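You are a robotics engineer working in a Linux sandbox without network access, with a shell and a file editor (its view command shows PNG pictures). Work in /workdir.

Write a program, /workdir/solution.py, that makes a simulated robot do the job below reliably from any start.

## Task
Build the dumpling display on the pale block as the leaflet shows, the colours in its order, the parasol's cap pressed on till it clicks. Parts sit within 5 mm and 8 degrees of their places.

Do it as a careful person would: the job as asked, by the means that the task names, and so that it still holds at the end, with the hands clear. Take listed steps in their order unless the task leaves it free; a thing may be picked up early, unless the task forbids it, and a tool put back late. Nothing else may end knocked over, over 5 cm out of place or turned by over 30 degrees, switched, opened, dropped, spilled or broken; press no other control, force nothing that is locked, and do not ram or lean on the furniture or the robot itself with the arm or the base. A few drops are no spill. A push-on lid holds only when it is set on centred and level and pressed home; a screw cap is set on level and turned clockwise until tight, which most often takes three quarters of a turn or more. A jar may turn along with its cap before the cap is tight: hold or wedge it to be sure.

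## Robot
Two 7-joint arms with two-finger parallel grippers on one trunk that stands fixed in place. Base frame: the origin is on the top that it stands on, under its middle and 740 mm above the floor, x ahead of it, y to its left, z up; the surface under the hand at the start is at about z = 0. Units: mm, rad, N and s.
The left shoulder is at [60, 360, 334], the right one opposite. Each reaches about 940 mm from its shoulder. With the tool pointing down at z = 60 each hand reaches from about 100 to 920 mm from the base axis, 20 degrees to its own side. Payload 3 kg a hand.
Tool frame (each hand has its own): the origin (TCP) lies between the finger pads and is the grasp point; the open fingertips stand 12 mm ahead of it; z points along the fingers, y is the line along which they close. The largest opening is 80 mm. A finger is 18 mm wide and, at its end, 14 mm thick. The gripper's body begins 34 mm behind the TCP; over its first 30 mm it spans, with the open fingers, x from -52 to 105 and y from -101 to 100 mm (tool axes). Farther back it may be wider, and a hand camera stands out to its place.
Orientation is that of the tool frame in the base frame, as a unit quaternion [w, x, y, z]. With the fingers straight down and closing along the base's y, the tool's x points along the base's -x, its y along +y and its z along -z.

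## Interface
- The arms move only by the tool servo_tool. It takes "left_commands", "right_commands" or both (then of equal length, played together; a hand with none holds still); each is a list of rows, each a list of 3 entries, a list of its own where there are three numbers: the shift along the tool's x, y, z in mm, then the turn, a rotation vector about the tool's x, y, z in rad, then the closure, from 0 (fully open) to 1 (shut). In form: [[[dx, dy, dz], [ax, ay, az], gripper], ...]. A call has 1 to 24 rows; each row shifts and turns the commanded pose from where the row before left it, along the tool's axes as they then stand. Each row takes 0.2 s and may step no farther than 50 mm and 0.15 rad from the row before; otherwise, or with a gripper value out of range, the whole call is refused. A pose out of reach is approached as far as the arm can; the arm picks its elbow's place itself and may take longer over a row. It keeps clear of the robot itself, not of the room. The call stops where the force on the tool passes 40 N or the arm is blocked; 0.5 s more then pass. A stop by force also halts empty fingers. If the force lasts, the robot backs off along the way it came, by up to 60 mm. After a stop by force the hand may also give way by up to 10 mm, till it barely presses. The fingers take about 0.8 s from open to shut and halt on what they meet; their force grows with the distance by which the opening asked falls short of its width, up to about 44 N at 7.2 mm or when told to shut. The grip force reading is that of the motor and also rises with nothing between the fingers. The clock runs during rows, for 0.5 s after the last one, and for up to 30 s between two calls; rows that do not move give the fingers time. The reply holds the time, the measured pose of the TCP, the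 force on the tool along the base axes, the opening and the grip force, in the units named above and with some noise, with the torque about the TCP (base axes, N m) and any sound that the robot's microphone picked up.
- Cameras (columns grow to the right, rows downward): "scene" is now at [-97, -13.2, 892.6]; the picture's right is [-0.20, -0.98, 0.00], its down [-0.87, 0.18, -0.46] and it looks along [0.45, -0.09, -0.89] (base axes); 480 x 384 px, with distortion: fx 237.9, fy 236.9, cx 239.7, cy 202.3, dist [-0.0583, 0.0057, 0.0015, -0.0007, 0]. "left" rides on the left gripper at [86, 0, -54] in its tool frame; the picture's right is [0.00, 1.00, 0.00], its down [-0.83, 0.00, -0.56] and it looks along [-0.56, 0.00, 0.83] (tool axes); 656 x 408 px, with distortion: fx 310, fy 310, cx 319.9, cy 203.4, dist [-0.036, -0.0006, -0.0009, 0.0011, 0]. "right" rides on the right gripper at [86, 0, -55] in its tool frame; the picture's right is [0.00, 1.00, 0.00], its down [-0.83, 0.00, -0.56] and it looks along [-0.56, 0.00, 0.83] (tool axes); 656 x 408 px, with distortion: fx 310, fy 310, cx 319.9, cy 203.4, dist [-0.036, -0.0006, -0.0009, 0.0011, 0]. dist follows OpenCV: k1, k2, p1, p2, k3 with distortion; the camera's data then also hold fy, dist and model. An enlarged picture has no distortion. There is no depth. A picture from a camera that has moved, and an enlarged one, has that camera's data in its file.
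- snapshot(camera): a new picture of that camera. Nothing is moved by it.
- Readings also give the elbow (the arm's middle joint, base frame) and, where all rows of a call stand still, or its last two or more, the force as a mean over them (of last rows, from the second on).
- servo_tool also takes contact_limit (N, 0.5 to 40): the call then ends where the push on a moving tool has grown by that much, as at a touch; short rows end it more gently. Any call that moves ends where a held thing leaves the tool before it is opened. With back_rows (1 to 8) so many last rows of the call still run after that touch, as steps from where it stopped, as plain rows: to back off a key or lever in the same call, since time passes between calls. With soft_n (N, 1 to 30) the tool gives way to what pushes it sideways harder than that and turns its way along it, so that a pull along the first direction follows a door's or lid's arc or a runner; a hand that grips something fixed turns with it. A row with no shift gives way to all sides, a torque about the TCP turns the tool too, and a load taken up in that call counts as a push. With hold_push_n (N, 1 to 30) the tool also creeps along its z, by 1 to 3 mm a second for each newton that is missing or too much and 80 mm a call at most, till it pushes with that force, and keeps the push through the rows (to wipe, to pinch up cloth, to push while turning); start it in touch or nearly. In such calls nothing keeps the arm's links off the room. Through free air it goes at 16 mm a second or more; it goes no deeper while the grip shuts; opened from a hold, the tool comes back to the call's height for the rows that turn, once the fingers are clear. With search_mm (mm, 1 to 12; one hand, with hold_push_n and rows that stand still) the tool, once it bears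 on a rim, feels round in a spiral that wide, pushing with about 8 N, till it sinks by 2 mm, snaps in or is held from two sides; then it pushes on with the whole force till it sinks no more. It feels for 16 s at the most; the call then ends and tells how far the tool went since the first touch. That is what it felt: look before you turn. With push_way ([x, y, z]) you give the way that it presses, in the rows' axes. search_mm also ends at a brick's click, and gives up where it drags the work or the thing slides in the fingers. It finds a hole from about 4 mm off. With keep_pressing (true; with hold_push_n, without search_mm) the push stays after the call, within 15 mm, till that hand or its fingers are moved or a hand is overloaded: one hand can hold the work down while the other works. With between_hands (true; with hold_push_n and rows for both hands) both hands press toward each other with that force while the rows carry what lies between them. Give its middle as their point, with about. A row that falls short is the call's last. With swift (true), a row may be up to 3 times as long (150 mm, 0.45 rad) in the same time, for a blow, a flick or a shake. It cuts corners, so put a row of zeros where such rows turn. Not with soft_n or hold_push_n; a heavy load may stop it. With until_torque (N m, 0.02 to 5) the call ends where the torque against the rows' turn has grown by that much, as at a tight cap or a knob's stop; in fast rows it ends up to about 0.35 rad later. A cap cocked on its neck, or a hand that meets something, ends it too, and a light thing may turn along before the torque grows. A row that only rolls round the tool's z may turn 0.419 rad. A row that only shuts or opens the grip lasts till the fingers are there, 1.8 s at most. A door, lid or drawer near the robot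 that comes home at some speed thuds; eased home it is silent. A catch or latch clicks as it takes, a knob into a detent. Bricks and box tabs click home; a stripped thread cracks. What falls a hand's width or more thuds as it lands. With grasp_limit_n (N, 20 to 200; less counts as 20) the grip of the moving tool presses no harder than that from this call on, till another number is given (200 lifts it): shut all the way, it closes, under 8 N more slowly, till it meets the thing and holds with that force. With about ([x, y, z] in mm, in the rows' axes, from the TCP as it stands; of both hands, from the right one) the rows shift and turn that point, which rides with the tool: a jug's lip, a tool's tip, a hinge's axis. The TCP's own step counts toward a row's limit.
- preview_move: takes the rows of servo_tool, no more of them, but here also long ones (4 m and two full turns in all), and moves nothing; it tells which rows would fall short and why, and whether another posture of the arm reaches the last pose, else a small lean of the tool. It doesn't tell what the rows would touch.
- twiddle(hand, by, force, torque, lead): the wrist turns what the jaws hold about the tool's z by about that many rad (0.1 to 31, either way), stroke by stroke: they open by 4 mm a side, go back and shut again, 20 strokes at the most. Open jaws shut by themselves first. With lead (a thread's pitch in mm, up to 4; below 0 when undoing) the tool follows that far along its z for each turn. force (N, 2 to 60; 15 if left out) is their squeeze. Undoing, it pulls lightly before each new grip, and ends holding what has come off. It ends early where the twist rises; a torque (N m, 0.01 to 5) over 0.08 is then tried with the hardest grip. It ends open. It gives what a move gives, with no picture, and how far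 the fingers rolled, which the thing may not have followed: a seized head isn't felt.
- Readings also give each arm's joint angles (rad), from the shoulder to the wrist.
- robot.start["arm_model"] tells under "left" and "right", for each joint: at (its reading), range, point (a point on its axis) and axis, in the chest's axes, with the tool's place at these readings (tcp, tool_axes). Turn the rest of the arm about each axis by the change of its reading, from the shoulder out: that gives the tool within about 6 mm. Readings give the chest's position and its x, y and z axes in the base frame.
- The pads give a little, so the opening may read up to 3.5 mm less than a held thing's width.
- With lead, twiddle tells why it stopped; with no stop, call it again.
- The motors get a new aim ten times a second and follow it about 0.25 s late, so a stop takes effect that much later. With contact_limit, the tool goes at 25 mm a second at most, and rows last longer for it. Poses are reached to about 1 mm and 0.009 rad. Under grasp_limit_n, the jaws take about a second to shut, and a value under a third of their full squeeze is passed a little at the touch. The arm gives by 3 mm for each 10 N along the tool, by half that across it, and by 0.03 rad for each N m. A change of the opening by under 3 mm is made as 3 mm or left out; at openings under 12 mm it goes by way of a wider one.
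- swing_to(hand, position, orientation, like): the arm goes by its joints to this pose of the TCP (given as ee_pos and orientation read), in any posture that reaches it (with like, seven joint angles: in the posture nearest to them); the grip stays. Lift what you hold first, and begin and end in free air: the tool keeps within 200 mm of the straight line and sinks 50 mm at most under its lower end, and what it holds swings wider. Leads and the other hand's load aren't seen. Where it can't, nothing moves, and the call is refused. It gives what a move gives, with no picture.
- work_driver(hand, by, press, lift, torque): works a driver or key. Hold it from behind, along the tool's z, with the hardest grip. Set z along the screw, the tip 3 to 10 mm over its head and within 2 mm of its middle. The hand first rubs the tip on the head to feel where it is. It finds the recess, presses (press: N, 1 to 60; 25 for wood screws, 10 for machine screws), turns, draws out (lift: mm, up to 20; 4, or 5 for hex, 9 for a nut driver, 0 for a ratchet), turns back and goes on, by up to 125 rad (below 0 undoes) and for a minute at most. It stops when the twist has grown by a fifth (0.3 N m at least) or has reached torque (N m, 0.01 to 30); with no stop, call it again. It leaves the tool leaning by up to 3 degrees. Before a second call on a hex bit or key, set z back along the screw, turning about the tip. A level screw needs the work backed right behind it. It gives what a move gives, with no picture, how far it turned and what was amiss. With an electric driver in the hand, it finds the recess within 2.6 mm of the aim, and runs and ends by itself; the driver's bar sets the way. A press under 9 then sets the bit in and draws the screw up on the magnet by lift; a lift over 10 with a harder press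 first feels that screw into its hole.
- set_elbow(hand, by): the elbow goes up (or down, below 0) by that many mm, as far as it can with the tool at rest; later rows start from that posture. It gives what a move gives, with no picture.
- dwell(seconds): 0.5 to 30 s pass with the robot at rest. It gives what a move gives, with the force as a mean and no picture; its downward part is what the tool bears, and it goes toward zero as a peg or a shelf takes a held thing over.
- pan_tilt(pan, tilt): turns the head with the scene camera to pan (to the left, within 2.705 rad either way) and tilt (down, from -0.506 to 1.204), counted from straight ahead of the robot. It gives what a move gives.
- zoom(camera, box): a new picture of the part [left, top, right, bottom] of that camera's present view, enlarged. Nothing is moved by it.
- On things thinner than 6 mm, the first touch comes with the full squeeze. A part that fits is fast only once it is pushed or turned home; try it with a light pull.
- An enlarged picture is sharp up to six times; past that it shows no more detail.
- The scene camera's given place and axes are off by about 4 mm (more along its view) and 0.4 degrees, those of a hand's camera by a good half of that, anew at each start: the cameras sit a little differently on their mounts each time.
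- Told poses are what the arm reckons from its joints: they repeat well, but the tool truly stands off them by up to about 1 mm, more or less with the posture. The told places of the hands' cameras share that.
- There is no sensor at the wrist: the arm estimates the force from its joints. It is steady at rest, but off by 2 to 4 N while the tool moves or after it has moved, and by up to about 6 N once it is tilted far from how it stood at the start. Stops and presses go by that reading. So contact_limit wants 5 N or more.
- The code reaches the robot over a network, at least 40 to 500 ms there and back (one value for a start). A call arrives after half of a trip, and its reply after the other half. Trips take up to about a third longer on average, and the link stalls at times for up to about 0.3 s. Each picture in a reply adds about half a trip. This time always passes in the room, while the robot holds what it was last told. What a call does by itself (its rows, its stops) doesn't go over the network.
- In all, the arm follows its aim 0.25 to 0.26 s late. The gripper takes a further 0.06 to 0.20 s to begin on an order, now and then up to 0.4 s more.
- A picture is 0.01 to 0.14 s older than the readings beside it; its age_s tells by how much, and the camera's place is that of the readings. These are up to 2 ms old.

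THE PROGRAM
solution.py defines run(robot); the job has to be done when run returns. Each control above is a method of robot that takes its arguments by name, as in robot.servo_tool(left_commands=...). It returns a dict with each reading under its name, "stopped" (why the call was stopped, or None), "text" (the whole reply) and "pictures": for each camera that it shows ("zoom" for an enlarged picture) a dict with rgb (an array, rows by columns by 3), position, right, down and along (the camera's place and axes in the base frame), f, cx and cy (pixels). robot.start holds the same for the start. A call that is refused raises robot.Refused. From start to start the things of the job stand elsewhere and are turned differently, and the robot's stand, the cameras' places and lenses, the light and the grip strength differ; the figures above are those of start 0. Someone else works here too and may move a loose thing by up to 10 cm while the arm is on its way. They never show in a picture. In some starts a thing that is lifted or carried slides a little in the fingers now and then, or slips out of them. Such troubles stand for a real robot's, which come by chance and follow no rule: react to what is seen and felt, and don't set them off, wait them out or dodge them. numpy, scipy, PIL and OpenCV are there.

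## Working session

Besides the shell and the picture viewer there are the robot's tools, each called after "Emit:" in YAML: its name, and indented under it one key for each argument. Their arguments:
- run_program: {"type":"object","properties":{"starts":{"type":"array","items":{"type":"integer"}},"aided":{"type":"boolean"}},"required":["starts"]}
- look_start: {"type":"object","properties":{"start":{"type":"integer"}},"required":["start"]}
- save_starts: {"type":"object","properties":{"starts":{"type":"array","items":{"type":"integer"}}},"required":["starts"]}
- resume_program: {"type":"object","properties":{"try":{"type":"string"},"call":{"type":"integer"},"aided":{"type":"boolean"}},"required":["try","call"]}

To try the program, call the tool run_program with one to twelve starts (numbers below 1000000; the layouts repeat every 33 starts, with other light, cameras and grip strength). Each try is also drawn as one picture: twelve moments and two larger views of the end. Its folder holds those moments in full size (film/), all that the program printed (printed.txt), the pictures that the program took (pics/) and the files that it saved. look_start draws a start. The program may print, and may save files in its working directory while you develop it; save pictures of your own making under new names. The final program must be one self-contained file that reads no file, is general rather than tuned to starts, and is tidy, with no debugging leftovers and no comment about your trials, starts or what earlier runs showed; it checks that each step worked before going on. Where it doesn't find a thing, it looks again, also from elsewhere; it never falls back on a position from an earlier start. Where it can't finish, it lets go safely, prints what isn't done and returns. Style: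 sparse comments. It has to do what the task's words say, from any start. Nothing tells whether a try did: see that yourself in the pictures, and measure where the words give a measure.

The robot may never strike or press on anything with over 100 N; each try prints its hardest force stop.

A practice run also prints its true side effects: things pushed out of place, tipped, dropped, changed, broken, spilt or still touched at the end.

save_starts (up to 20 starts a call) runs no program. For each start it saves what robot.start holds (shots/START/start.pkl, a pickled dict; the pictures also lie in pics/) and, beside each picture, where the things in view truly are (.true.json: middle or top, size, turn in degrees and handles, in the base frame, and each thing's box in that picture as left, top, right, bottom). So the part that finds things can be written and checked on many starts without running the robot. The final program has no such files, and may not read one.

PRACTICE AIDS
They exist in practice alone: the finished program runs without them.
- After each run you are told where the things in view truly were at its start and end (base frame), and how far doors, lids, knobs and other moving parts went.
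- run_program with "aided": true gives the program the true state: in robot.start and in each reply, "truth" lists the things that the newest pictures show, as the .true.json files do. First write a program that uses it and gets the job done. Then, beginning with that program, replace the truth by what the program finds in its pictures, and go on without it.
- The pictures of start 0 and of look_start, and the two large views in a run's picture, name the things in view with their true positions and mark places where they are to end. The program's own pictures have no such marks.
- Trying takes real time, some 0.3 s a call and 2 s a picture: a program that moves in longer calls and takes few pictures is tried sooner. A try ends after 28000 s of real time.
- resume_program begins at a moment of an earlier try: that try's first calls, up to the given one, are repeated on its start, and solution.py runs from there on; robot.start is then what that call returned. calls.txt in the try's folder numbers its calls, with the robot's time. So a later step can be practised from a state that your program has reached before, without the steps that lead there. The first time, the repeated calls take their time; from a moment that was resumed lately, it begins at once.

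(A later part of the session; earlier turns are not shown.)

Emit:
run_program:
  starts: [12,20,27,28,49,51,55]
  aided: true

```text
start 12: the program ran to its end; ended at 2183 s after 780 calls; force stops 0; side effects: none; picture: runs/032_start12/film.png
truly, at the start (base frame, mm): bamboo stick middle [357.0, -285.0, 85.0], turned -81.0 degrees; bamboo stick middle [364.0, -329.0, 85.0], turned -81.0 degrees; bamboo stick middle [371.0, -374.0, 85.0], turned -81.0 degrees; bamboo stick middle [378.0, -418.0, 85.0], turned -81.0 degrees; green dumpling middle [382.0, 281.0, 18.0], turned -84.0 degrees; white dumpling middle [499.0, 356.0, 18.0], turned -84.0 degrees; pink dumpling middle [307.0, 398.0, 18.0], turned -84.0 degrees; brown dumpling middle [444.0, 287.0, 18.0], turned -84.0 degrees; yellow dumpling middle [369.0, 404.0, 18.0], turned -84.0 degrees; green dumpling middle [431.0, 411.0, 18.0], turned -84.0 degrees; green dumpling middle [314.0, 336.0, 18.0], turned -84.0 degrees; white dumpling middle [437.0, 349.0, 18.0], turned -84.0 degrees; pink dumpling middle [506.0, 294.0, 18.0], turned -84.0 degrees; brown dumpling middle [321.0, 274.0, 18.0], turned -84.0 degrees; yellow dumpling middle [492.0, 417.0, 18.0], turned -84.0 degrees; green dumpling middle [376.0, 342.0, 18.0], turned -84.0 degrees
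truly, at the end (base frame, mm): bamboo stick middle [283.0, -177.0, 24.0], turned -83.0 degrees; bamboo stick middle [363.0, 38.0, 85.0], turned -90.0 degrees; bamboo stick middle [286.0, -133.0, 25.0], turned 98.0 degrees; bamboo stick middle [357.0, -72.0, 85.0], turned -90.0 degrees; green dumpling middle [382.0, 281.0, 18.0], turned -84.0 degrees; white dumpling middle [499.0, 356.0, 18.0], turned -84.0 degrees; pink dumpling middle [307.0, 398.0, 18.0], turned -84.0 degrees; brown dumpling middle [729.0, 143.0, 16.0], turned -87.0 degrees; yellow dumpling middle [369.0, 404.0, 18.0], turned -84.0 degrees; green dumpling middle [431.0, 411.0, 18.0], turned -84.0 degrees; green dumpling middle [314.0, 336.0, 18.0], turned -84.0 degrees; white dumpling middle [437.0, 349.0, 18.0], turned -84.0 degrees; pink dumpling middle [480.0, 159.0, 16.0], turned 129.0 degrees; brown dumpling middle [363.0, 39.0, 81.0], turned -81.0 degrees; yellow dumpling middle [492.0, 417.0, 18.0], turned -84.0 degrees; green dumpling middle [376.0, 342.0, 18.0], turned -84.0 degrees
stick: the stick slipped out
stick: the stick is not where it was
stick: the stick is not where it was
stick: the stick is not where it was
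stick: the stick is not where it was
stick: the stick is not where it was
stick: the stick is not where it was
stick: the stick is not where it was
stick: the stick slipped out
stick: the stick is not where it was
stick: the stick is not where it was
stick: the stick is not where it was
stick: the stick is not where it was
stick: the stick is not where it was
stick: the stick is not where it was
stick: the stick is not where it was
brown dumpling: the brown dumpling slipped out
brown dumpling: the brown dumpling slipped out
brown dumpling: there is no way to bring the brown dumpling to its place
brown dumpling: there is no way to bring the brown dumpling to its place
brown dumpling: there is no way to bring the brown dumpling to its place
brown dumpling: there is no way to bring the brown dumpling to its place
brown dumpling: there is no way to bring the brown dumpling to its place
brown dumpling: there is no way to bring the brown dumpling to its place
brown dumpling: there is no way to bring the brown dumpling to its place
calls 780 real 4980 in calls 2307
robot time 1412

start 20: the program ran to its end; ended at 1819 s after 584 calls; force stops 0; side effects: none; picture: runs/032_start20/film.png
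truly, at the start (base frame, mm): bamboo stick middle [440.0, -265.0, 85.0], turned -117.0 degrees; bamboo stick middle [420.0, -306.0, 85.0], turned -117.0 degrees; bamboo stick middle [400.0, -346.0, 85.0], turned -117.0 degrees; bamboo stick middle [380.0, -386.0, 85.0], turned -117.0 degrees; green dumpling middle [304.0, 276.0, 18.0], turned -80.0 degrees; white dumpling middle [415.0, 359.0, 18.0], turned -80.0 degrees; pink dumpling middle [221.0, 387.0, 18.0], turned -80.0 degrees; brown dumpling middle [365.0, 287.0, 18.0], turned -80.0 degrees; yellow dumpling middle [282.0, 398.0, 18.0], turned -80.0 degrees; green dumpling middle [343.0, 409.0, 18.0], turned -80.0 degrees; green dumpling middle [232.0, 326.0, 18.0], turned -80.0 degrees; white dumpling middle [354.0, 348.0, 18.0], turned -80.0 degrees; pink dumpling middle [426.0, 298.0, 18.0], turned -80.0 degrees; brown dumpling middle [243.0, 265.0, 18.0], turned -80.0 degrees; yellow dumpling middle [404.0, 420.0, 18.0], turned -80.0 degrees; green dumpling middle [293.0, 337.0, 18.0], turned -80.0 degrees
truly, at the end (base frame, mm): bamboo stick middle [359.0, 93.0, 85.0], turned -90.0 degrees; bamboo stick middle [594.0, 388.0, 2.0], turned 3.0 degrees; bamboo stick middle [358.0, -17.0, 85.0], turned -90.0 degrees; bamboo stick middle [294.0, -205.0, 2.0], turned -116.0 degrees; green dumpling middle [294.0, 270.0, 18.0], turned -79.0 degrees; white dumpling middle [415.0, 359.0, 18.0], turned -80.0 degrees; pink dumpling middle [221.0, 387.0, 18.0], turned -80.0 degrees; brown dumpling middle [367.0, 287.0, 18.0], turned -77.0 degrees; yellow dumpling middle [282.0, 398.0, 18.0], turned -80.0 degrees; green dumpling middle [328.0, 259.0, 19.0], turned 52.0 degrees; green dumpling middle [357.0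, -17.0, 81.0], turned -172.0 degrees; white dumpling middle [358.0, 358.0, 18.0], turned -79.0 degrees; pink dumpling middle [426.0, 298.0, 18.0], turned -80.0 degrees; brown dumpling middle [243.0, 265.0, 18.0], turned -80.0 degrees; yellow dumpling middle [404.0, 420.0, 18.0], turned -80.0 degrees; green dumpling middle [359.0, 93.0, 81.0], turned -95.0 degrees
stick: the stick slipped out
stick: no room for the left hand
stick: there is no way to bring the stick to its place
stick: there is no way to bring the stick to its place
stick: there is no way to bring the stick to its place
stick: there is no way to bring the stick to its place
stick: there is no way to bring the stick to its place
stick: there is no way to bring the stick to its place
stick: the stick slipped out
stick: there is no way to bring the stick to its place
stick: the stick is not where it was
stick: the stick is not where it was
stick: the stick is not where it was
stick: the stick is not where it was
stick: there is no way to bring the stick to its place
stick: the stick is not where it was
green dumpling: the green dumpling slipped out
green dumpling: the green dumpling slipped out
heard 540 thud
calls 584 real 5181 in calls 1829
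robot time 1819

start 27: the program ran to its end; ended at 981 s after 457 calls; force stops 0; side effects: none; picture: runs/032_start27/film.png
truly, at the start (base frame, mm): bamboo stick middle [343.0, -194.0, 85.0], turned -79.0 degrees; bamboo stick middle [352.0, -239.0, 85.0], turned -79.0 degrees; bamboo stick middle [360.0, -283.0, 85.0], turned -79.0 degrees; bamboo stick middle [369.0, -327.0, 85.0], turned -79.0 degrees; green dumpling middle [334.0, 362.0, 18.0], turned -106.0 degrees; white dumpling middle [470.0, 387.0, 18.0], turned -106.0 degrees; pink dumpling middle [309.0, 498.0, 18.0], turned -106.0 degrees; brown dumpling middle [394.0, 345.0, 18.0], turned -106.0 degrees; yellow dumpling middle [368.0, 481.0, 18.0], turned -106.0 degrees; green dumpling middle [428.0, 464.0, 18.0], turned -106.0 degrees; green dumpling middle [291.0, 438.0, 18.0], turned -106.0 degrees; white dumpling middle [411.0, 404.0, 18.0], turned -106.0 degrees; pink dumpling middle [453.0, 328.0, 18.0], turned -106.0 degrees; brown dumpling middle [274.0, 379.0, 18.0], turned -106.0 degrees; yellow dumpling middle [487.0, 447.0, 18.0], turned -106.0 degrees; green dumpling middle [351.0, 421.0, 18.0], turned -106.0 degrees
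truly, at the end (base frame, mm): bamboo stick middle [358.0, 143.0, 85.0], turned -90.0 degrees; bamboo stick middle [360.0, 88.0, 85.0], turned -90.0 degrees; bamboo stick middle [362.0, 33.0, 85.0], turned 90.0 degrees; bamboo stick middle [357.0, -22.0, 85.0], turned -90.0 degrees; green dumpling middle [334.0, 362.0, 18.0], turned -106.0 degrees; white dumpling middle [470.0, 387.0, 18.0], turned -106.0 degrees; pink dumpling middle [309.0, 498.0, 18.0], turned -106.0 degrees; brown dumpling middle [394.0, 345.0, 18.0], turned -106.0 degrees; yellow dumpling middle [368.0, 481.0, 18.0], turned -106.0 degrees; green dumpling middle [428.0, 464.0, 18.0], turned -106.0 degrees; green dumpling middle [291.0, 438.0, 18.0], turned -106.0 degrees; white dumpling middle [411.0, 404.0, 18.0], turned -106.0 degrees; pink dumpling middle [454.0, 329.0, 18.0], turned -106.0 degrees; brown dumpling middle [274.0, 380.0, 17.0], turned -106.0 degrees; yellow dumpling middle [487.0, 447.0, 18.0], turned -106.0 degrees; green dumpling middle [351.0, 421.0, 18.0], turned -106.0 degrees
sign: the sign slipped out
sign: there is no way to bring the sign to its place
sign: there is no way to bring the sign to its place
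sign: there is no way to bring the sign to its place
sign: there is no way to bring the sign to its place
sign: there is no way to bring the sign to its place
sign: there is no way to bring the sign to its place
sign: there is no way to bring the sign to its place
pole: the pole slipped out
pole: no room for the left hand
pole: the pole is not where it was
pole: no room for the right hand
pole: there is no way to bring the pole to its place
pole: the pole is not where it was
pole: the fingers did not get the pole
pole: the fingers did not get the pole
heard 291 thud
calls 457 real 2166 in calls 854
robot time 981

start 28: the program ran to its end; ended at 829 s after 432 calls; force stops 0; side effects: none; picture: runs/032_start28/film.png
truly, at the start (base frame, mm): bamboo stick middle [339.0, -304.0, 85.0], turned -55.0 degrees; bamboo stick middle [365.0, -341.0, 85.0], turned -55.0 degrees; bamboo stick middle [390.0, -378.0, 85.0], turned -55.0 degrees; bamboo stick middle [416.0, -415.0, 85.0], turned -55.0 degrees; green dumpling middle [308.0, 258.0, 18.0], turned -78.0 degrees; white dumpling middle [416.0, 345.0, 18.0], turned -78.0 degrees; pink dumpling middle [222.0, 367.0, 18.0], turned -78.0 degrees; brown dumpling middle [369.0, 272.0, 18.0], turned -78.0 degrees; yellow dumpling middle [282.0, 380.0, 18.0], turned -78.0 degrees; green dumpling middle [343.0, 393.0, 18.0], turned -78.0 degrees; green dumpling middle [235.0, 306.0, 18.0], turned -78.0 degrees; white dumpling middle [356.0, 332.0, 18.0], turned -78.0 degrees; pink dumpling middle [429.0, 285.0, 18.0], turned -78.0 degrees; brown dumpling middle [248.0, 245.0, 18.0], turned -78.0 degrees; yellow dumpling middle [403.0, 406.0, 18.0], turned -78.0 degrees; green dumpling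 middle [295.0, 319.0, 18.0], turned -78.0 degrees
truly, at the end (base frame, mm): bamboo stick middle [360.0, 93.0, 85.0], turned -90.0 degrees; bamboo stick middle [357.0, 38.0, 85.0], turned -90.0 degrees; bamboo stick middle [360.0, -17.0, 85.0], turned -87.0 degrees; bamboo stick middle [363.0, -72.0, 85.0], turned -90.0 degrees; green dumpling middle [308.0, 258.0, 18.0], turned -78.0 degrees; white dumpling middle [416.0, 345.0, 18.0], turned -78.0 degrees; pink dumpling middle [222.0, 367.0, 18.0], turned -78.0 degrees; brown dumpling middle [369.0, 272.0, 18.0], turned -78.0 degrees; yellow dumpling middle [282.0, 380.0, 18.0], turned -78.0 degrees; green dumpling middle [343.0, 393.0, 18.0], turned -78.0 degrees; green dumpling middle [235.0, 306.0, 18.0], turned -78.0 degrees; white dumpling middle [356.0, 332.0, 18.0], turned -78.0 degrees; pink dumpling middle [429.0, 285.0, 18.0], turned -78.0 degrees; brown dumpling middle [248.0, 245.0, 18.0], turned -78.0 degrees; yellow dumpling middle [403.0, 406.0, 18.0], turned -78.0 degrees; green dumpling middle [295.0, 319.0, 18.0], turned -78.0 degrees
sign: the sign slipped out
pole: the pole slipped out
pole: the pole is not where it was
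pole: the pole is not where it was
pole: the pole is not where it was
pole: the pole is not where it was
pole: the pole is not where it was
pole: the pole is not where it was
pole: the pole is not where it was
heard 142 thud
calls 432 real 1785 in calls 722
robot time 828

start 49: the program ran to its end; ended at 446 s after 212 calls; force stops 0; side effects: none; picture: runs/032_start49/film.png
truly, at the start (base frame, mm): bamboo stick middle [419.0, -434.0, 85.0], turned -73.0 degrees; green dumpling middle [320.0, 189.0, 18.0], turned -79.0 degrees; white dumpling middle [430.0, 273.0, 18.0], turned -79.0 degrees; pink dumpling middle [236.0, 299.0, 18.0], turned -79.0 degrees; brown dumpling middle [381.0, 201.0, 18.0], turned -79.0 degrees; yellow dumpling middle [297.0, 311.0, 18.0], turned -79.0 degrees; green dumpling middle [358.0, 322.0, 18.0], turned -79.0 degrees; green dumpling middle [248.0, 238.0, 18.0], turned -79.0 degrees; white dumpling middle [369.0, 261.0, 18.0], turned -79.0 degrees; pink dumpling middle [442.0, 212.0, 18.0], turned -79.0 degrees; brown dumpling middle [259.0, 177.0, 18.0], turned -79.0 degrees; yellow dumpling middle [418.0, 334.0, 18.0], turned -79.0 degrees; green dumpling middle [308.0, 250.0, 18.0], turned -79.0 degrees; blue sign middle [474.0, -390.0, 63.0], turned -73.0 degrees; parasol pole middle [501.0, -478.0, 102.0], turned -73.0 degrees; parasol canopy middle [217.0, -257.0, 19.0], turned -150.0 degrees
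truly, at the end (base frame, mm): bamboo stick middle [362.0, -7.0, 85.0], turned -90.0 degrees; bamboo stick middle [360.0, -62.0, 85.0], turned -90.0 degrees; bamboo stick middle [357.0, -117.0, 85.0], turned -90.0 degrees; bamboo stick middle [362.0, -172.0, 85.0], turned -90.0 degrees; green dumpling middle [320.0, 189.0, 18.0], turned -79.0 degrees; white dumpling middle [430.0, 273.0, 18.0], turned -79.0 degrees; pink dumpling middle [236.0, 299.0, 18.0], turned -79.0 degrees; brown dumpling middle [381.0, 201.0, 18.0], turned -79.0 degrees; yellow dumpling middle [297.0, 311.0, 18.0], turned -79.0 degrees; green dumpling middle [358.0, 322.0, 18.0], turned -79.0 degrees; green dumpling middle [248.0, 238.0, 18.0], turned -79.0 degrees; white dumpling middle [369.0, 261.0, 18.0], turned -79.0 degrees; pink dumpling middle [442.0, 212.0, 18.0], turned -79.0 degrees; brown dumpling middle [259.0, 177.0, 18.0], turned -79.0 degrees; yellow dumpling middle [418.0, 334.0, 18.0], turned -79.0 degrees; green dumpling middle [308.0, 250.0, 18.0], turned -79.0 degrees
canopy: the canopy is not where it was
cap: no room for the right hand
cap: no room for the right hand
cap: no room for the right hand
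cap: no room for the right hand
cap: no room for the right hand
cap: no room for the right hand
cap: no room for the right hand
cap: no room for the right hand
calls 212 real 931 in calls 415
robot time 446

start 51: the program ran to its end; ended at 1051 s after 507 calls; force stops 0; side effects: none; picture: runs/032_start51/film.png
truly, at the start (base frame, mm): bamboo stick middle [351.0, -262.0, 85.0], turned -93.0 degrees; bamboo stick middle [349.0, -307.0, 85.0], turned -93.0 degrees; bamboo stick middle [346.0, -352.0, 85.0], turned -93.0 degrees; bamboo stick middle [344.0, -397.0, 85.0], turned -93.0 degrees; green dumpling middle [377.0, 293.0, 18.0], turned -86.0 degrees; white dumpling middle [496.0, 365.0, 18.0], turned -86.0 degrees; pink dumpling middle [305.0, 412.0, 18.0], turned -86.0 degrees; brown dumpling middle [438.0, 298.0, 18.0], turned -86.0 degrees; yellow dumpling middle [367.0, 417.0, 18.0], turned -86.0 degrees; green dumpling middle [429.0, 422.0, 18.0], turned -86.0 degrees; green dumpling middle [310.0, 350.0, 18.0], turned -86.0 degrees; white dumpling middle [434.0, 360.0, 18.0], turned -86.0 degrees; pink dumpling middle [500.0, 303.0, 18.0], turned -86.0 degrees; brown dumpling middle [315.0, 289.0, 18.0], turned -86.0 degrees; yellow dumpling middle [491.0, 426.0, 18.0], turned -86.0 degrees; green dumpling middle [372.0, 355.0, 18.0], turned -86.0 degrees
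truly, at the end (base frame, mm): bamboo stick middle [358.0, 93.0, 85.0], turned -90.0 degrees; bamboo stick middle [356.0, 38.0, 85.0], turned -89.0 degrees; bamboo stick middle [359.0, -17.0, 85.0], turned 89.0 degrees; bamboo stick middle [359.0, -72.0, 85.0], turned -89.0 degrees; green dumpling middle [377.0, 293.0, 18.0], turned -86.0 degrees; white dumpling middle [496.0, 365.0, 18.0], turned -86.0 degrees; pink dumpling middle [305.0, 412.0, 18.0], turned -86.0 degrees; brown dumpling middle [438.0, 298.0, 18.0], turned -86.0 degrees; yellow dumpling middle [367.0, 417.0, 18.0], turned -86.0 degrees; green dumpling middle [429.0, 422.0, 18.0], turned -86.0 degrees; green dumpling middle [310.0, 350.0, 18.0], turned -86.0 degrees; white dumpling middle [434.0, 360.0, 18.0], turned -86.0 degrees; pink dumpling middle [500.0, 303.0, 18.0], turned -86.0 degrees; brown dumpling middle [315.0, 289.0, 18.0], turned -86.0 degrees; yellow dumpling middle [491.0, 426.0, 18.0], turned -86.0 degrees; green dumpling middle [372.0, 355.0, 18.0], turned -86.0 degrees
sign: the right arm was stopped on its way
sign: the fingers did not get the sign
sign: the fingers did not get the sign
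sign: no room for the right hand
sign: no room for the right hand
sign: there is no way to bring the sign to its place
sign: the fingers did not get the sign
sign: the sign is not where it was
cap: there is no way to bring the cap to its place
cap: there is no way to bring the cap to its place
cap: there is no way to bring the cap to its place
cap: there is no way to bring the cap to its place
cap: there is no way to bring the cap to its place
cap: there is no way to bring the cap to its place
cap: there is no way to bring the cap to its place
cap: there is no way to bring the cap to its place
calls 507 real 2216 in calls 866
robot time 694

start 55: the program ran to its end; ended at 363 s after 179 calls; force stops 0; side effects: none; picture: runs/032_start55/film.png
truly, at the start (base frame, mm): bamboo stick middle [410.0, -187.0, 85.0], turned -93.0 degrees; bamboo stick middle [408.0, -232.0, 85.0], turned -93.0 degrees; bamboo stick middle [406.0, -277.0, 85.0], turned -93.0 degrees; bamboo stick middle [403.0, -322.0, 85.0], turned -93.0 degrees; green dumpling middle [254.0, 351.0, 18.0], turned -108.0 degrees; white dumpling middle [391.0, 371.0, 18.0], turned -108.0 degrees; brown dumpling middle [312.0, 332.0, 18.0], turned -108.0 degrees; yellow dumpling middle [292.0, 469.0, 18.0], turned -108.0 degrees; green dumpling middle [351.0, 450.0, 18.0], turned -108.0 degrees; white dumpling middle [332.0, 391.0, 18.0], turned -108.0 degrees; pink dumpling middle [371.0, 313.0, 18.0], turned -108.0 degrees; yellow dumpling middle [410.0, 430.0, 18.0], turned -108.0 degrees; green dumpling middle [273.0, 410.0, 18.0], turned -108.0 degrees; blue sign middle [474.0, -211.0, 63.0], turned -93.0 degrees; parasol pole middle [470.0, -303.0, 102.0], turned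 -93.0 degrees; parasol canopy middle [250.0, -388.0, 19.0], turned -51.0 degrees
truly, at the end (base frame, mm): bamboo stick middle [357.0, 143.0, 85.0], turned -90.0 degrees; bamboo stick middle [361.0, 88.0, 85.0], turned -90.0 degrees; bamboo stick middle [359.0, 33.0, 85.0], turned -90.0 degrees; bamboo stick middle [362.0, -22.0, 85.0], turned -90.0 degrees; green dumpling middle [254.0, 351.0, 18.0], turned -108.0 degrees; white dumpling middle [391.0, 371.0, 18.0], turned -108.0 degrees; pink dumpling middle [233.0, 488.0, 18.0], turned -108.0 degrees; brown dumpling middle [362.0, 88.0, 81.0], turned -138.0 degrees; yellow dumpling middle [292.0, 469.0, 18.0], turned -108.0 degrees; green dumpling middle [357.0, 143.0, 81.0], turned 162.0 degrees; green dumpling middle [214.0, 430.0, 18.0], turned -108.0 degrees; white dumpling middle [332.0, 391.0, 18.0], turned -108.0 degrees; pink dumpling middle [371.0, 313.0, 18.0], turned -108.0 degrees; brown dumpling middle [362.0, -22.0, 81.0], turned -108.0 degrees; yellow dumpling middle [410.0, 430.0, 18.0], turned -108.0 degrees; green dumpling middle [359.0, 33.0, 81.0], turned -123.0 degrees
calls 179 real 633 in calls 341
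robot time 363
```

```bash
cd /workdir; wc -l dev/src/*; cat dev/src/a_geom.py dev/src/b_parts.py
```

```text
  129 dev/src/a_geom.py
  163 dev/src/b_parts.py
  165 dev/src/c_arm.py
  118 dev/src/d_plan.py
  220 dev/src/e_vision.py
  145 dev/src/f_find.py
  628 dev/src/g_job.py
 1568 total
"""Builds the dumpling display: sticks, dumplings, sign, pole, canopy and cap.

Lengths are in mm. Poses are 4 x 4 matrices in the base frame unless named otherwise.
"""
import contextlib
import itertools

import cv2
import numpy as np
from numpy.linalg import inv, norm
from scipy.sparse.csgraph import dijkstra
from scipy.spatial import ConvexHull
from scipy.spatial.distance import cdist
from scipy.spatial.transform import Rotation

X, Y, Z = np.eye(3)
HERE = np.eye(4)


class Trouble(Exception):
    """A step did not work."""


class Awkward(Trouble):
    """A step has to be planned anew, though all is where it is thought to be."""


class Hopeless(Exception):
    """The job cannot go on."""


# ---------------------------------------------------------------- geometry

def unit(v):
    return v / np.maximum(norm(v, axis=-1, keepdims=True), 1e-9)


def pose(position=(0, 0, 0), rotvec=(0, 0, 0)):
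    position, rotvec = np.broadcast_arrays(np.array(position, float), np.array(rotvec, float))
    T = np.zeros(position.shape[:-1] + (4, 4))
    T[..., :3, :3] = Rotation.from_rotvec(rotvec.copy()).as_matrix()
    T[..., :3, 3] = position
    T[..., 3, 3] = 1
    return T


def shift(x=0, y=0, z=0):
    return pose((x, y, z))


def spin(axis, degrees):
    return pose(rotvec=axis * np.radians(degrees))


def turns(step):
    return np.array([spin(Z, yaw) for yaw in range(0, 360, step)])


def spot(T):
    return T[..., :3, 3]


def rotvec_of(T):
    return Rotation.from_matrix(T[..., :3, :3]).as_rotvec()


def angle(a, b):
    return np.degrees(np.arccos(np.clip((unit(a) * unit(b)).sum(-1), -1, 1)))


def apply(T, points):
    origin = T[..., None, :3, 3] if T.ndim > 2 else spot(T)
    return np.asarray(points, float) @ np.swapaxes(T[..., :3, :3], -1, -2) + origin


def near(A, B, distance, degrees):
    return norm(spot(A) - spot(B)) < distance and norm(rotvec_of(inv(A) @ B)) < np.radians(degrees)


def blend(A, B, share):
    step = inv(A) @ B
    return A @ pose(np.multiply.outer(share, spot(step)), np.multiply.outer(share, rotvec_of(step)))


def tool_pose(position, yaw=0, lean=0):
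    """Fingers down, camera toward the robot; a lean above 0 lowers the camera."""
    return pose(position) @ spin(Z, yaw) @ spin(Y, 180 - lean)


def box(T, width, depth, low, high):
    return T @ shift(z=(low + high) / 2), np.array([width, depth, high - low]) / 2


def drum(T, radius, low, high):
    return T @ shift(z=(low + high) / 2), np.array([radius, (high - low) / 2])


def balls(low, high, radius):
    """Balls (x, y, z, radius) that fill a box."""
    axes = [np.linspace(a + radius, b - radius, int(np.ceil((b - a - 2 * radius) / (1.5 * radius))) + 1)
            for a, b in zip(low, high)]
    return np.array([[*centre, radius] for centre in itertools.product(*axes)])


def carry(T, spheres):
    centres = apply(T, spheres[:, :3])
    return np.concatenate([centres, np.broadcast_to(spheres[:, 3:], centres.shape[:-1] + (1,))], -1)


ROOMY = 30.0


def clearance(spheres, solids):
    """The least gap, up to ROOMY, between each set of spheres and the boxes and drums."""
    flat = spheres.reshape(-1, 4)
    centres, radii = flat[:, :3].T.copy(), flat[:, 3].copy()
    least = np.full(len(flat), ROOMY)
    for T, half in solids:
        top = T[2, 3] + (np.abs(T[2, :3]) @ half[[0, -2, -1]])
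        near = np.flatnonzero(centres[2] - radii < top + ROOMY)
        d = np.abs(T[:3, :3].T @ (centres[:, near] - T[:3, 3:]))
        if len(half) == 2:
            d = np.stack([np.hypot(d[0], d[1]), d[2]])
        d -= half[:, None]
        gap = np.sqrt((np.maximum(d, 0) ** 2).sum(0)) + np.minimum(d.max(0), 0) - radii[near]
        least[near] = np.minimum(least[near], gap)
    return least.reshape(spheres.shape[:-1]).min(-1)


# ---------------------------------------------------------------- the kit

def ring(radius, z, count=32):
    turn = np.linspace(0, 2 * np.pi, count, endpoint=False)
    return np.stack([radius * np.cos(turn), radius * np.sin(turn), np.full(count, z)], 1)


def rectangle(width, depth, z, x=0):
    return np.array([[-1, -1, 0], [1, -1, 0], [1, 1, 0], [-1, 1, 0]]) * [width / 2, depth / 2, 0] + [x, 0, z]


class Figure:
    """What there is to see of a thing: convex hulls, and flat marks with the way that they face."""

    def __init__(self, hulls, marks):
        self.hulls, self.marks = hulls, marks
        self.planes = [np.unique(ConvexHull(hull).equations.round(5), axis=0) for hull in hulls]

    def hides(self, points, eye):
        hidden = np.zeros(len(points), bool)
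        for planes in self.planes:
            out = points @ planes[:, :3].T + planes[:, 3] + .4
            rise = (eye - points) @ planes[:, :3].T + 1e-9
            hidden |= np.where(rise < 0, -out / rise, 0).max(1) < np.where(rise > 0, -out / rise, 1).min(1)
        return hidden


def group(*members):
    """Shapes at poses, seen as one figure."""
    return Figure([apply(T, hull) for shape, T in members for hull in shape.hulls],
                  [(apply(T, mark), T[:3, :3] @ facing) for shape, T in members for mark, facing in shape.marks])


class Shape(Figure):
    """Convex pieces along z, each a list of (half width, z) and a thickness, or None if round."""

    def __init__(self, *pieces, marks=(), silhouette=True, solids=None):
        self.pieces = pieces
        self.length = max(profile[-1][1] for profile, _ in pieces)
        self.corners = [np.vstack([ring(r, z) if depth is None else rectangle(2 * r, depth, z) for r, z in profile])
                        for profile, depth in pieces]
        super().__init__(self.corners if silhouette else [], marks)
        self.solids = solids or [drum(HERE, r, low, high) if depth is None else box(HERE, 2 * r, depth, low, high)
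                                 for r, depth, low, high in self.layers()]
        points = np.vstack([ring(r, low, int(r / 3) + 3) if depth is None else rectangle(2 * r, depth, low)
                            for r, depth, low, _ in self.layers(20)])
        self.spheres = np.c_[points, np.ones(len(points))]

    def layers(self, height=np.inf):
        for profile, depth in self.pieces:
            r, z = np.transpose(profile)
            cuts = np.linspace(z[0], z[-1], int(max(abs(r[-1] - r[0]) / 11, (z[-1] - z[0]) / height)) + 2)
            for low, high in zip(cuts, cuts[1:]):
                yield np.interp(np.linspace(low, high, 9), z, r).max(), depth, low, high


DECK = 32
STICK_SLOTS = [shift(x, 0, 10) for x in (-88, -33, 22, 77)]
SIGN_SLOT = shift(-144.4, 0, 18)
POLE_HOLE = shift(151, 18, 10)
RACK_STICKS = [shift(x, -30, 10) @ spin(X, 1.4) for x in (-65, -20, 25, 70)]
RACK_SIGN = shift(-45, 32.6, 18)
RACK_POLE = shift(47, 32.6, 10)
SHOULDER, COLLAR, HUB_FOOT, CAP_SEAT, TRAY_FLOOR = 57.5, 152, 16, 174.5, 4
ROWS = [("green", "brown", "green", "brown"), ("white", "yellow", "white", "yellow"), ("pink", "green", "pink", "green")]

STICK = Shape(([(5.5, 0), (5.5, 58)], 4), ([(2, 58), (2, 143), (.8, 150)], None), marks=[(rectangle(11, 4, 58), Z)])
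DUMPLING = Shape(([(15.9 * np.cos(t), 13.5 + 15.9 * np.sin(t)) for t in np.linspace(-1.014, 1.014, 11)], None),
                 marks=[(ring(4.4, 27), Z), (ring(4.4, 0), -Z)])
SIGN = Shape(([(20, 0), (20, 78), (.2, 90)], 6))
POLE = Shape(([(3.9, 0), (3.9, 148)], None), ([(7.5, 148), (7.5, COLLAR)], None),
             ([(2.95, COLLAR), (2.95, 182.5), (1.6, 184)], None))
CANOPY = Shape(([(52, 0), (52.8, 1), (8, 20)], None), ([(8.3, 19), (8.3, 37), (7.3, 38)], None),
               marks=[(ring(3.5, 38), Z)])
CAP = Shape(([(8, 0), (8, 15), (4, 20)], None), marks=[(ring(4, 20), Z), (ring(4.4, 0), -Z)])
BLOCK = Shape(([(180, 0), (180, DECK)], 96), silhouette=False, marks=[(mark, Z) for mark in [
    rectangle(360, 96, DECK), rectangle(40.6, 6.6, DECK - 1.6, SIGN_SLOT[0, 3]), ring(4.3, DECK - 11.6) + spot(POLE_HOLE),
    *[rectangle(11.6, 4.6, DECK - 1.6, slot[0, 3]) for slot in STICK_SLOTS]]])
RACK = Shape(([(90, 0), (90, DECK)], 110), silhouette=False, marks=[(mark, Z) for mark in [
    rectangle(180, 110, DECK), *[rectangle(14.8, 7.8, DECK) + spot(slot) * [1, 1, 0] for slot in RACK_STICKS]]])
TRAY = Shape(([(99, 0), (99, 12)], 262), marks=[(rectangle(198, 262, 10), Z)], silhouette=False, solids=[
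    box(HERE, 198, 262, 0, TRAY_FLOOR), *[box(shift(x), 9, 262, 0, 12) for x in (-94.5, 94.5)],
    *[box(shift(0, y), 198, 9, 0, 12) for y in (-126.5, 126.5)]])
PAGE = np.array([[-96.5, -210, 0], [-96.5, 210, 0], [45, 210, 265], [45, -210, 265]])
LEAFLET = Shape(([(97, 0), (97, 1)], 420), marks=[(PAGE, unit(Z - 2 * X))], silhouette=False, solids=[
    box(shift(-96.5) @ spin(Y, 28.1), 6, 424, 0, 303), box(shift(96) @ spin(Y, -11), 6, 424, 0, 272)])
FIXTURES = {"block": BLOCK, "leaflet": LEAFLET, "tray": TRAY, "rack": RACK}


class Grasp:
    """A tool pose in a part's frame, the width between the pads, and how much it is to be avoided.

    The fingers sink below that pose if they have to reach right down to the ground.
    """

    def __init__(self, tool, width, bias, sink=0):
        self.tool, self.width, self.bias, self.sink = tool, width, bias, sink
        self.opening = width + (20 if width < 10 else 12)


class Kind:
    """A sort of part: its tint against the table's, its grasps, and the turn that leaves it as it is.

    It can be laid down in its rests; after a fall it may also be found in the odd ones.
    """

    def __init__(self, name, shape, tint, grasps, turn, rests, odd_rests=()):
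        self.name, self.shape, self.tint, self.grasps = name, shape, tint, grasps
        self.turns, self.rests, self.odd_rests = turns(turn), rests, odd_rests


def resting(shape, height, step, tilt=90, roll=0):
    """Poses on level ground, with the middle at this height, turned in steps."""
    return list(shift(z=height) @ turns(step) @ spin(X, tilt) @ spin(Z, roll) @ shift(z=-shape.length / 2))


def reach(lean):
    """How far the fingertips' lowest corner lies below the TCP."""
    return 12 * np.cos(np.radians(lean)) + 9 * abs(np.sin(np.radians(lean)))


def pinches(rest, along, yaws, width, sink):
    """Fingertip grasps on a part that lies on the ground, this far along it."""
    foot = inv(rest) @ pose(apply(rest, Z * along) * [1, 1, 0])
    return [Grasp(foot @ spin(Z, yaw) @ tool_pose((-7 * np.sin(np.radians(lean)), 0, reach(lean) + 2), 0, lean),
                  width, 4 + abs(lean) / 20, sink) for yaw in yaws for lean in (15, 0, -15, -30, -45, -56)]


def blindness(lean):
    """Leant this far, the fingers hide a thin part's foot from the hand camera."""
    return 14 * (lean < -30)


LEANS = [0, *[side * lean for lean in (15, 30, 45, 60, 75, 90) for side in (1, -1)]]
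FALLEN_STICK, FALLEN_SIGN, FALLEN_CAP = resting(STICK, 2, 6), resting(SIGN, 3, 10), resting(CAP, 8, 30)
FALLEN_POLE = resting(POLE, 6.1, 6, tilt=88.6)
STICKS = Kind("stick", STICK, (-.02, -.08, .05), [
    Grasp(tool_pose((0, 0, 128), yaw, lean), 4, abs(lean) / 12 + blindness(lean) + .3 * (yaw != 90))
    for yaw in range(0, 180, 15) for lean in LEANS] + pinches(FALLEN_STICK[0], 128, (90, 270), 4, 2.5),
    180, FALLEN_STICK)
SIGNS = Kind("sign", SIGN, (-.38, .75, -.9), [
    Grasp(tool_pose((x, 0, 74), yaw, lean), 6, abs(lean) / 25 + blindness(lean) / 2 + abs(x) / 20)
    for yaw in (0, 180) for lean in LEANS for x in (-8, 0, 8)] + [
    Grasp(tool_pose((0, 0, 70), yaw, lean), 40, abs(lean) / 25) for yaw in (90, 270) for lean in LEANS]
    + pinches(FALLEN_SIGN[0], 66, (90, 270), 40, 2),
    360, FALLEN_SIGN, resting(SIGN, 20, 10, roll=90) + resting(SIGN, 45, 10, tilt=0)[:18])
POLES = Kind("pole", POLE, (-.05, .15, -1.3), [
    Grasp(tool_pose((0, 0, 168), 0, lean), 6, abs(lean) / 12 + blindness(lean)) for lean in LEANS]
    + pinches(FALLEN_POLE[0], 168, (90, 270), 6, 0), 15, FALLEN_POLE)
CANOPIES = Kind("canopy", CANOPY, (.95, .16, -.8), [
    Grasp(tool_pose((0, 0, 21.5 + reach(lean)), 0, lean), 16.6, abs(lean) / 12) for lean in LEANS[:7]], 15, [HERE])
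CAPS = Kind("cap", CAP, (.13, -.65, -.45), [
    Grasp(tool_pose((np.sign(lean) * (6 - reach(90 - abs(lean))), 0, 14), 0, lean), 16, abs(lean) / 90) for lean in LEANS]
    + pinches(FALLEN_CAP[0], 10, (90, 270), 16, 0) + pinches(FALLEN_CAP[0], 10, (0, 180), 20, 0),
    15, FALLEN_CAP, [HERE])
DUMPLINGS = {colour: Kind(colour + " dumpling", DUMPLING, tint, [
    Grasp(tool_pose((0, 0, 13.5), 0, lean) @ shift(z=-back), 31, abs(lean) / 12 + back / 8)
    for lean in LEANS for back in (4, 7.5)] + [
    Grasp(tool_pose((0, 0, 13.5), yaw, lean) @ shift(z=-7.5), 31, 12)
    for yaw in (0, 5, 10) for lean in (22, 30, -37, -45, -52)],
    15, [HERE], [rest for tilt in (41, 61, 80) for rest in resting(DUMPLING, 15.6, 20, tilt)])
    for colour, tint in [("green", (-.44, -.35, .28)), ("brown", (.24, .13, -.45)), ("white", (-.23, .3, .57)),
                         ("yellow", (-.08, -.65, .38)), ("pink", (.15, .43, .15))]}
```

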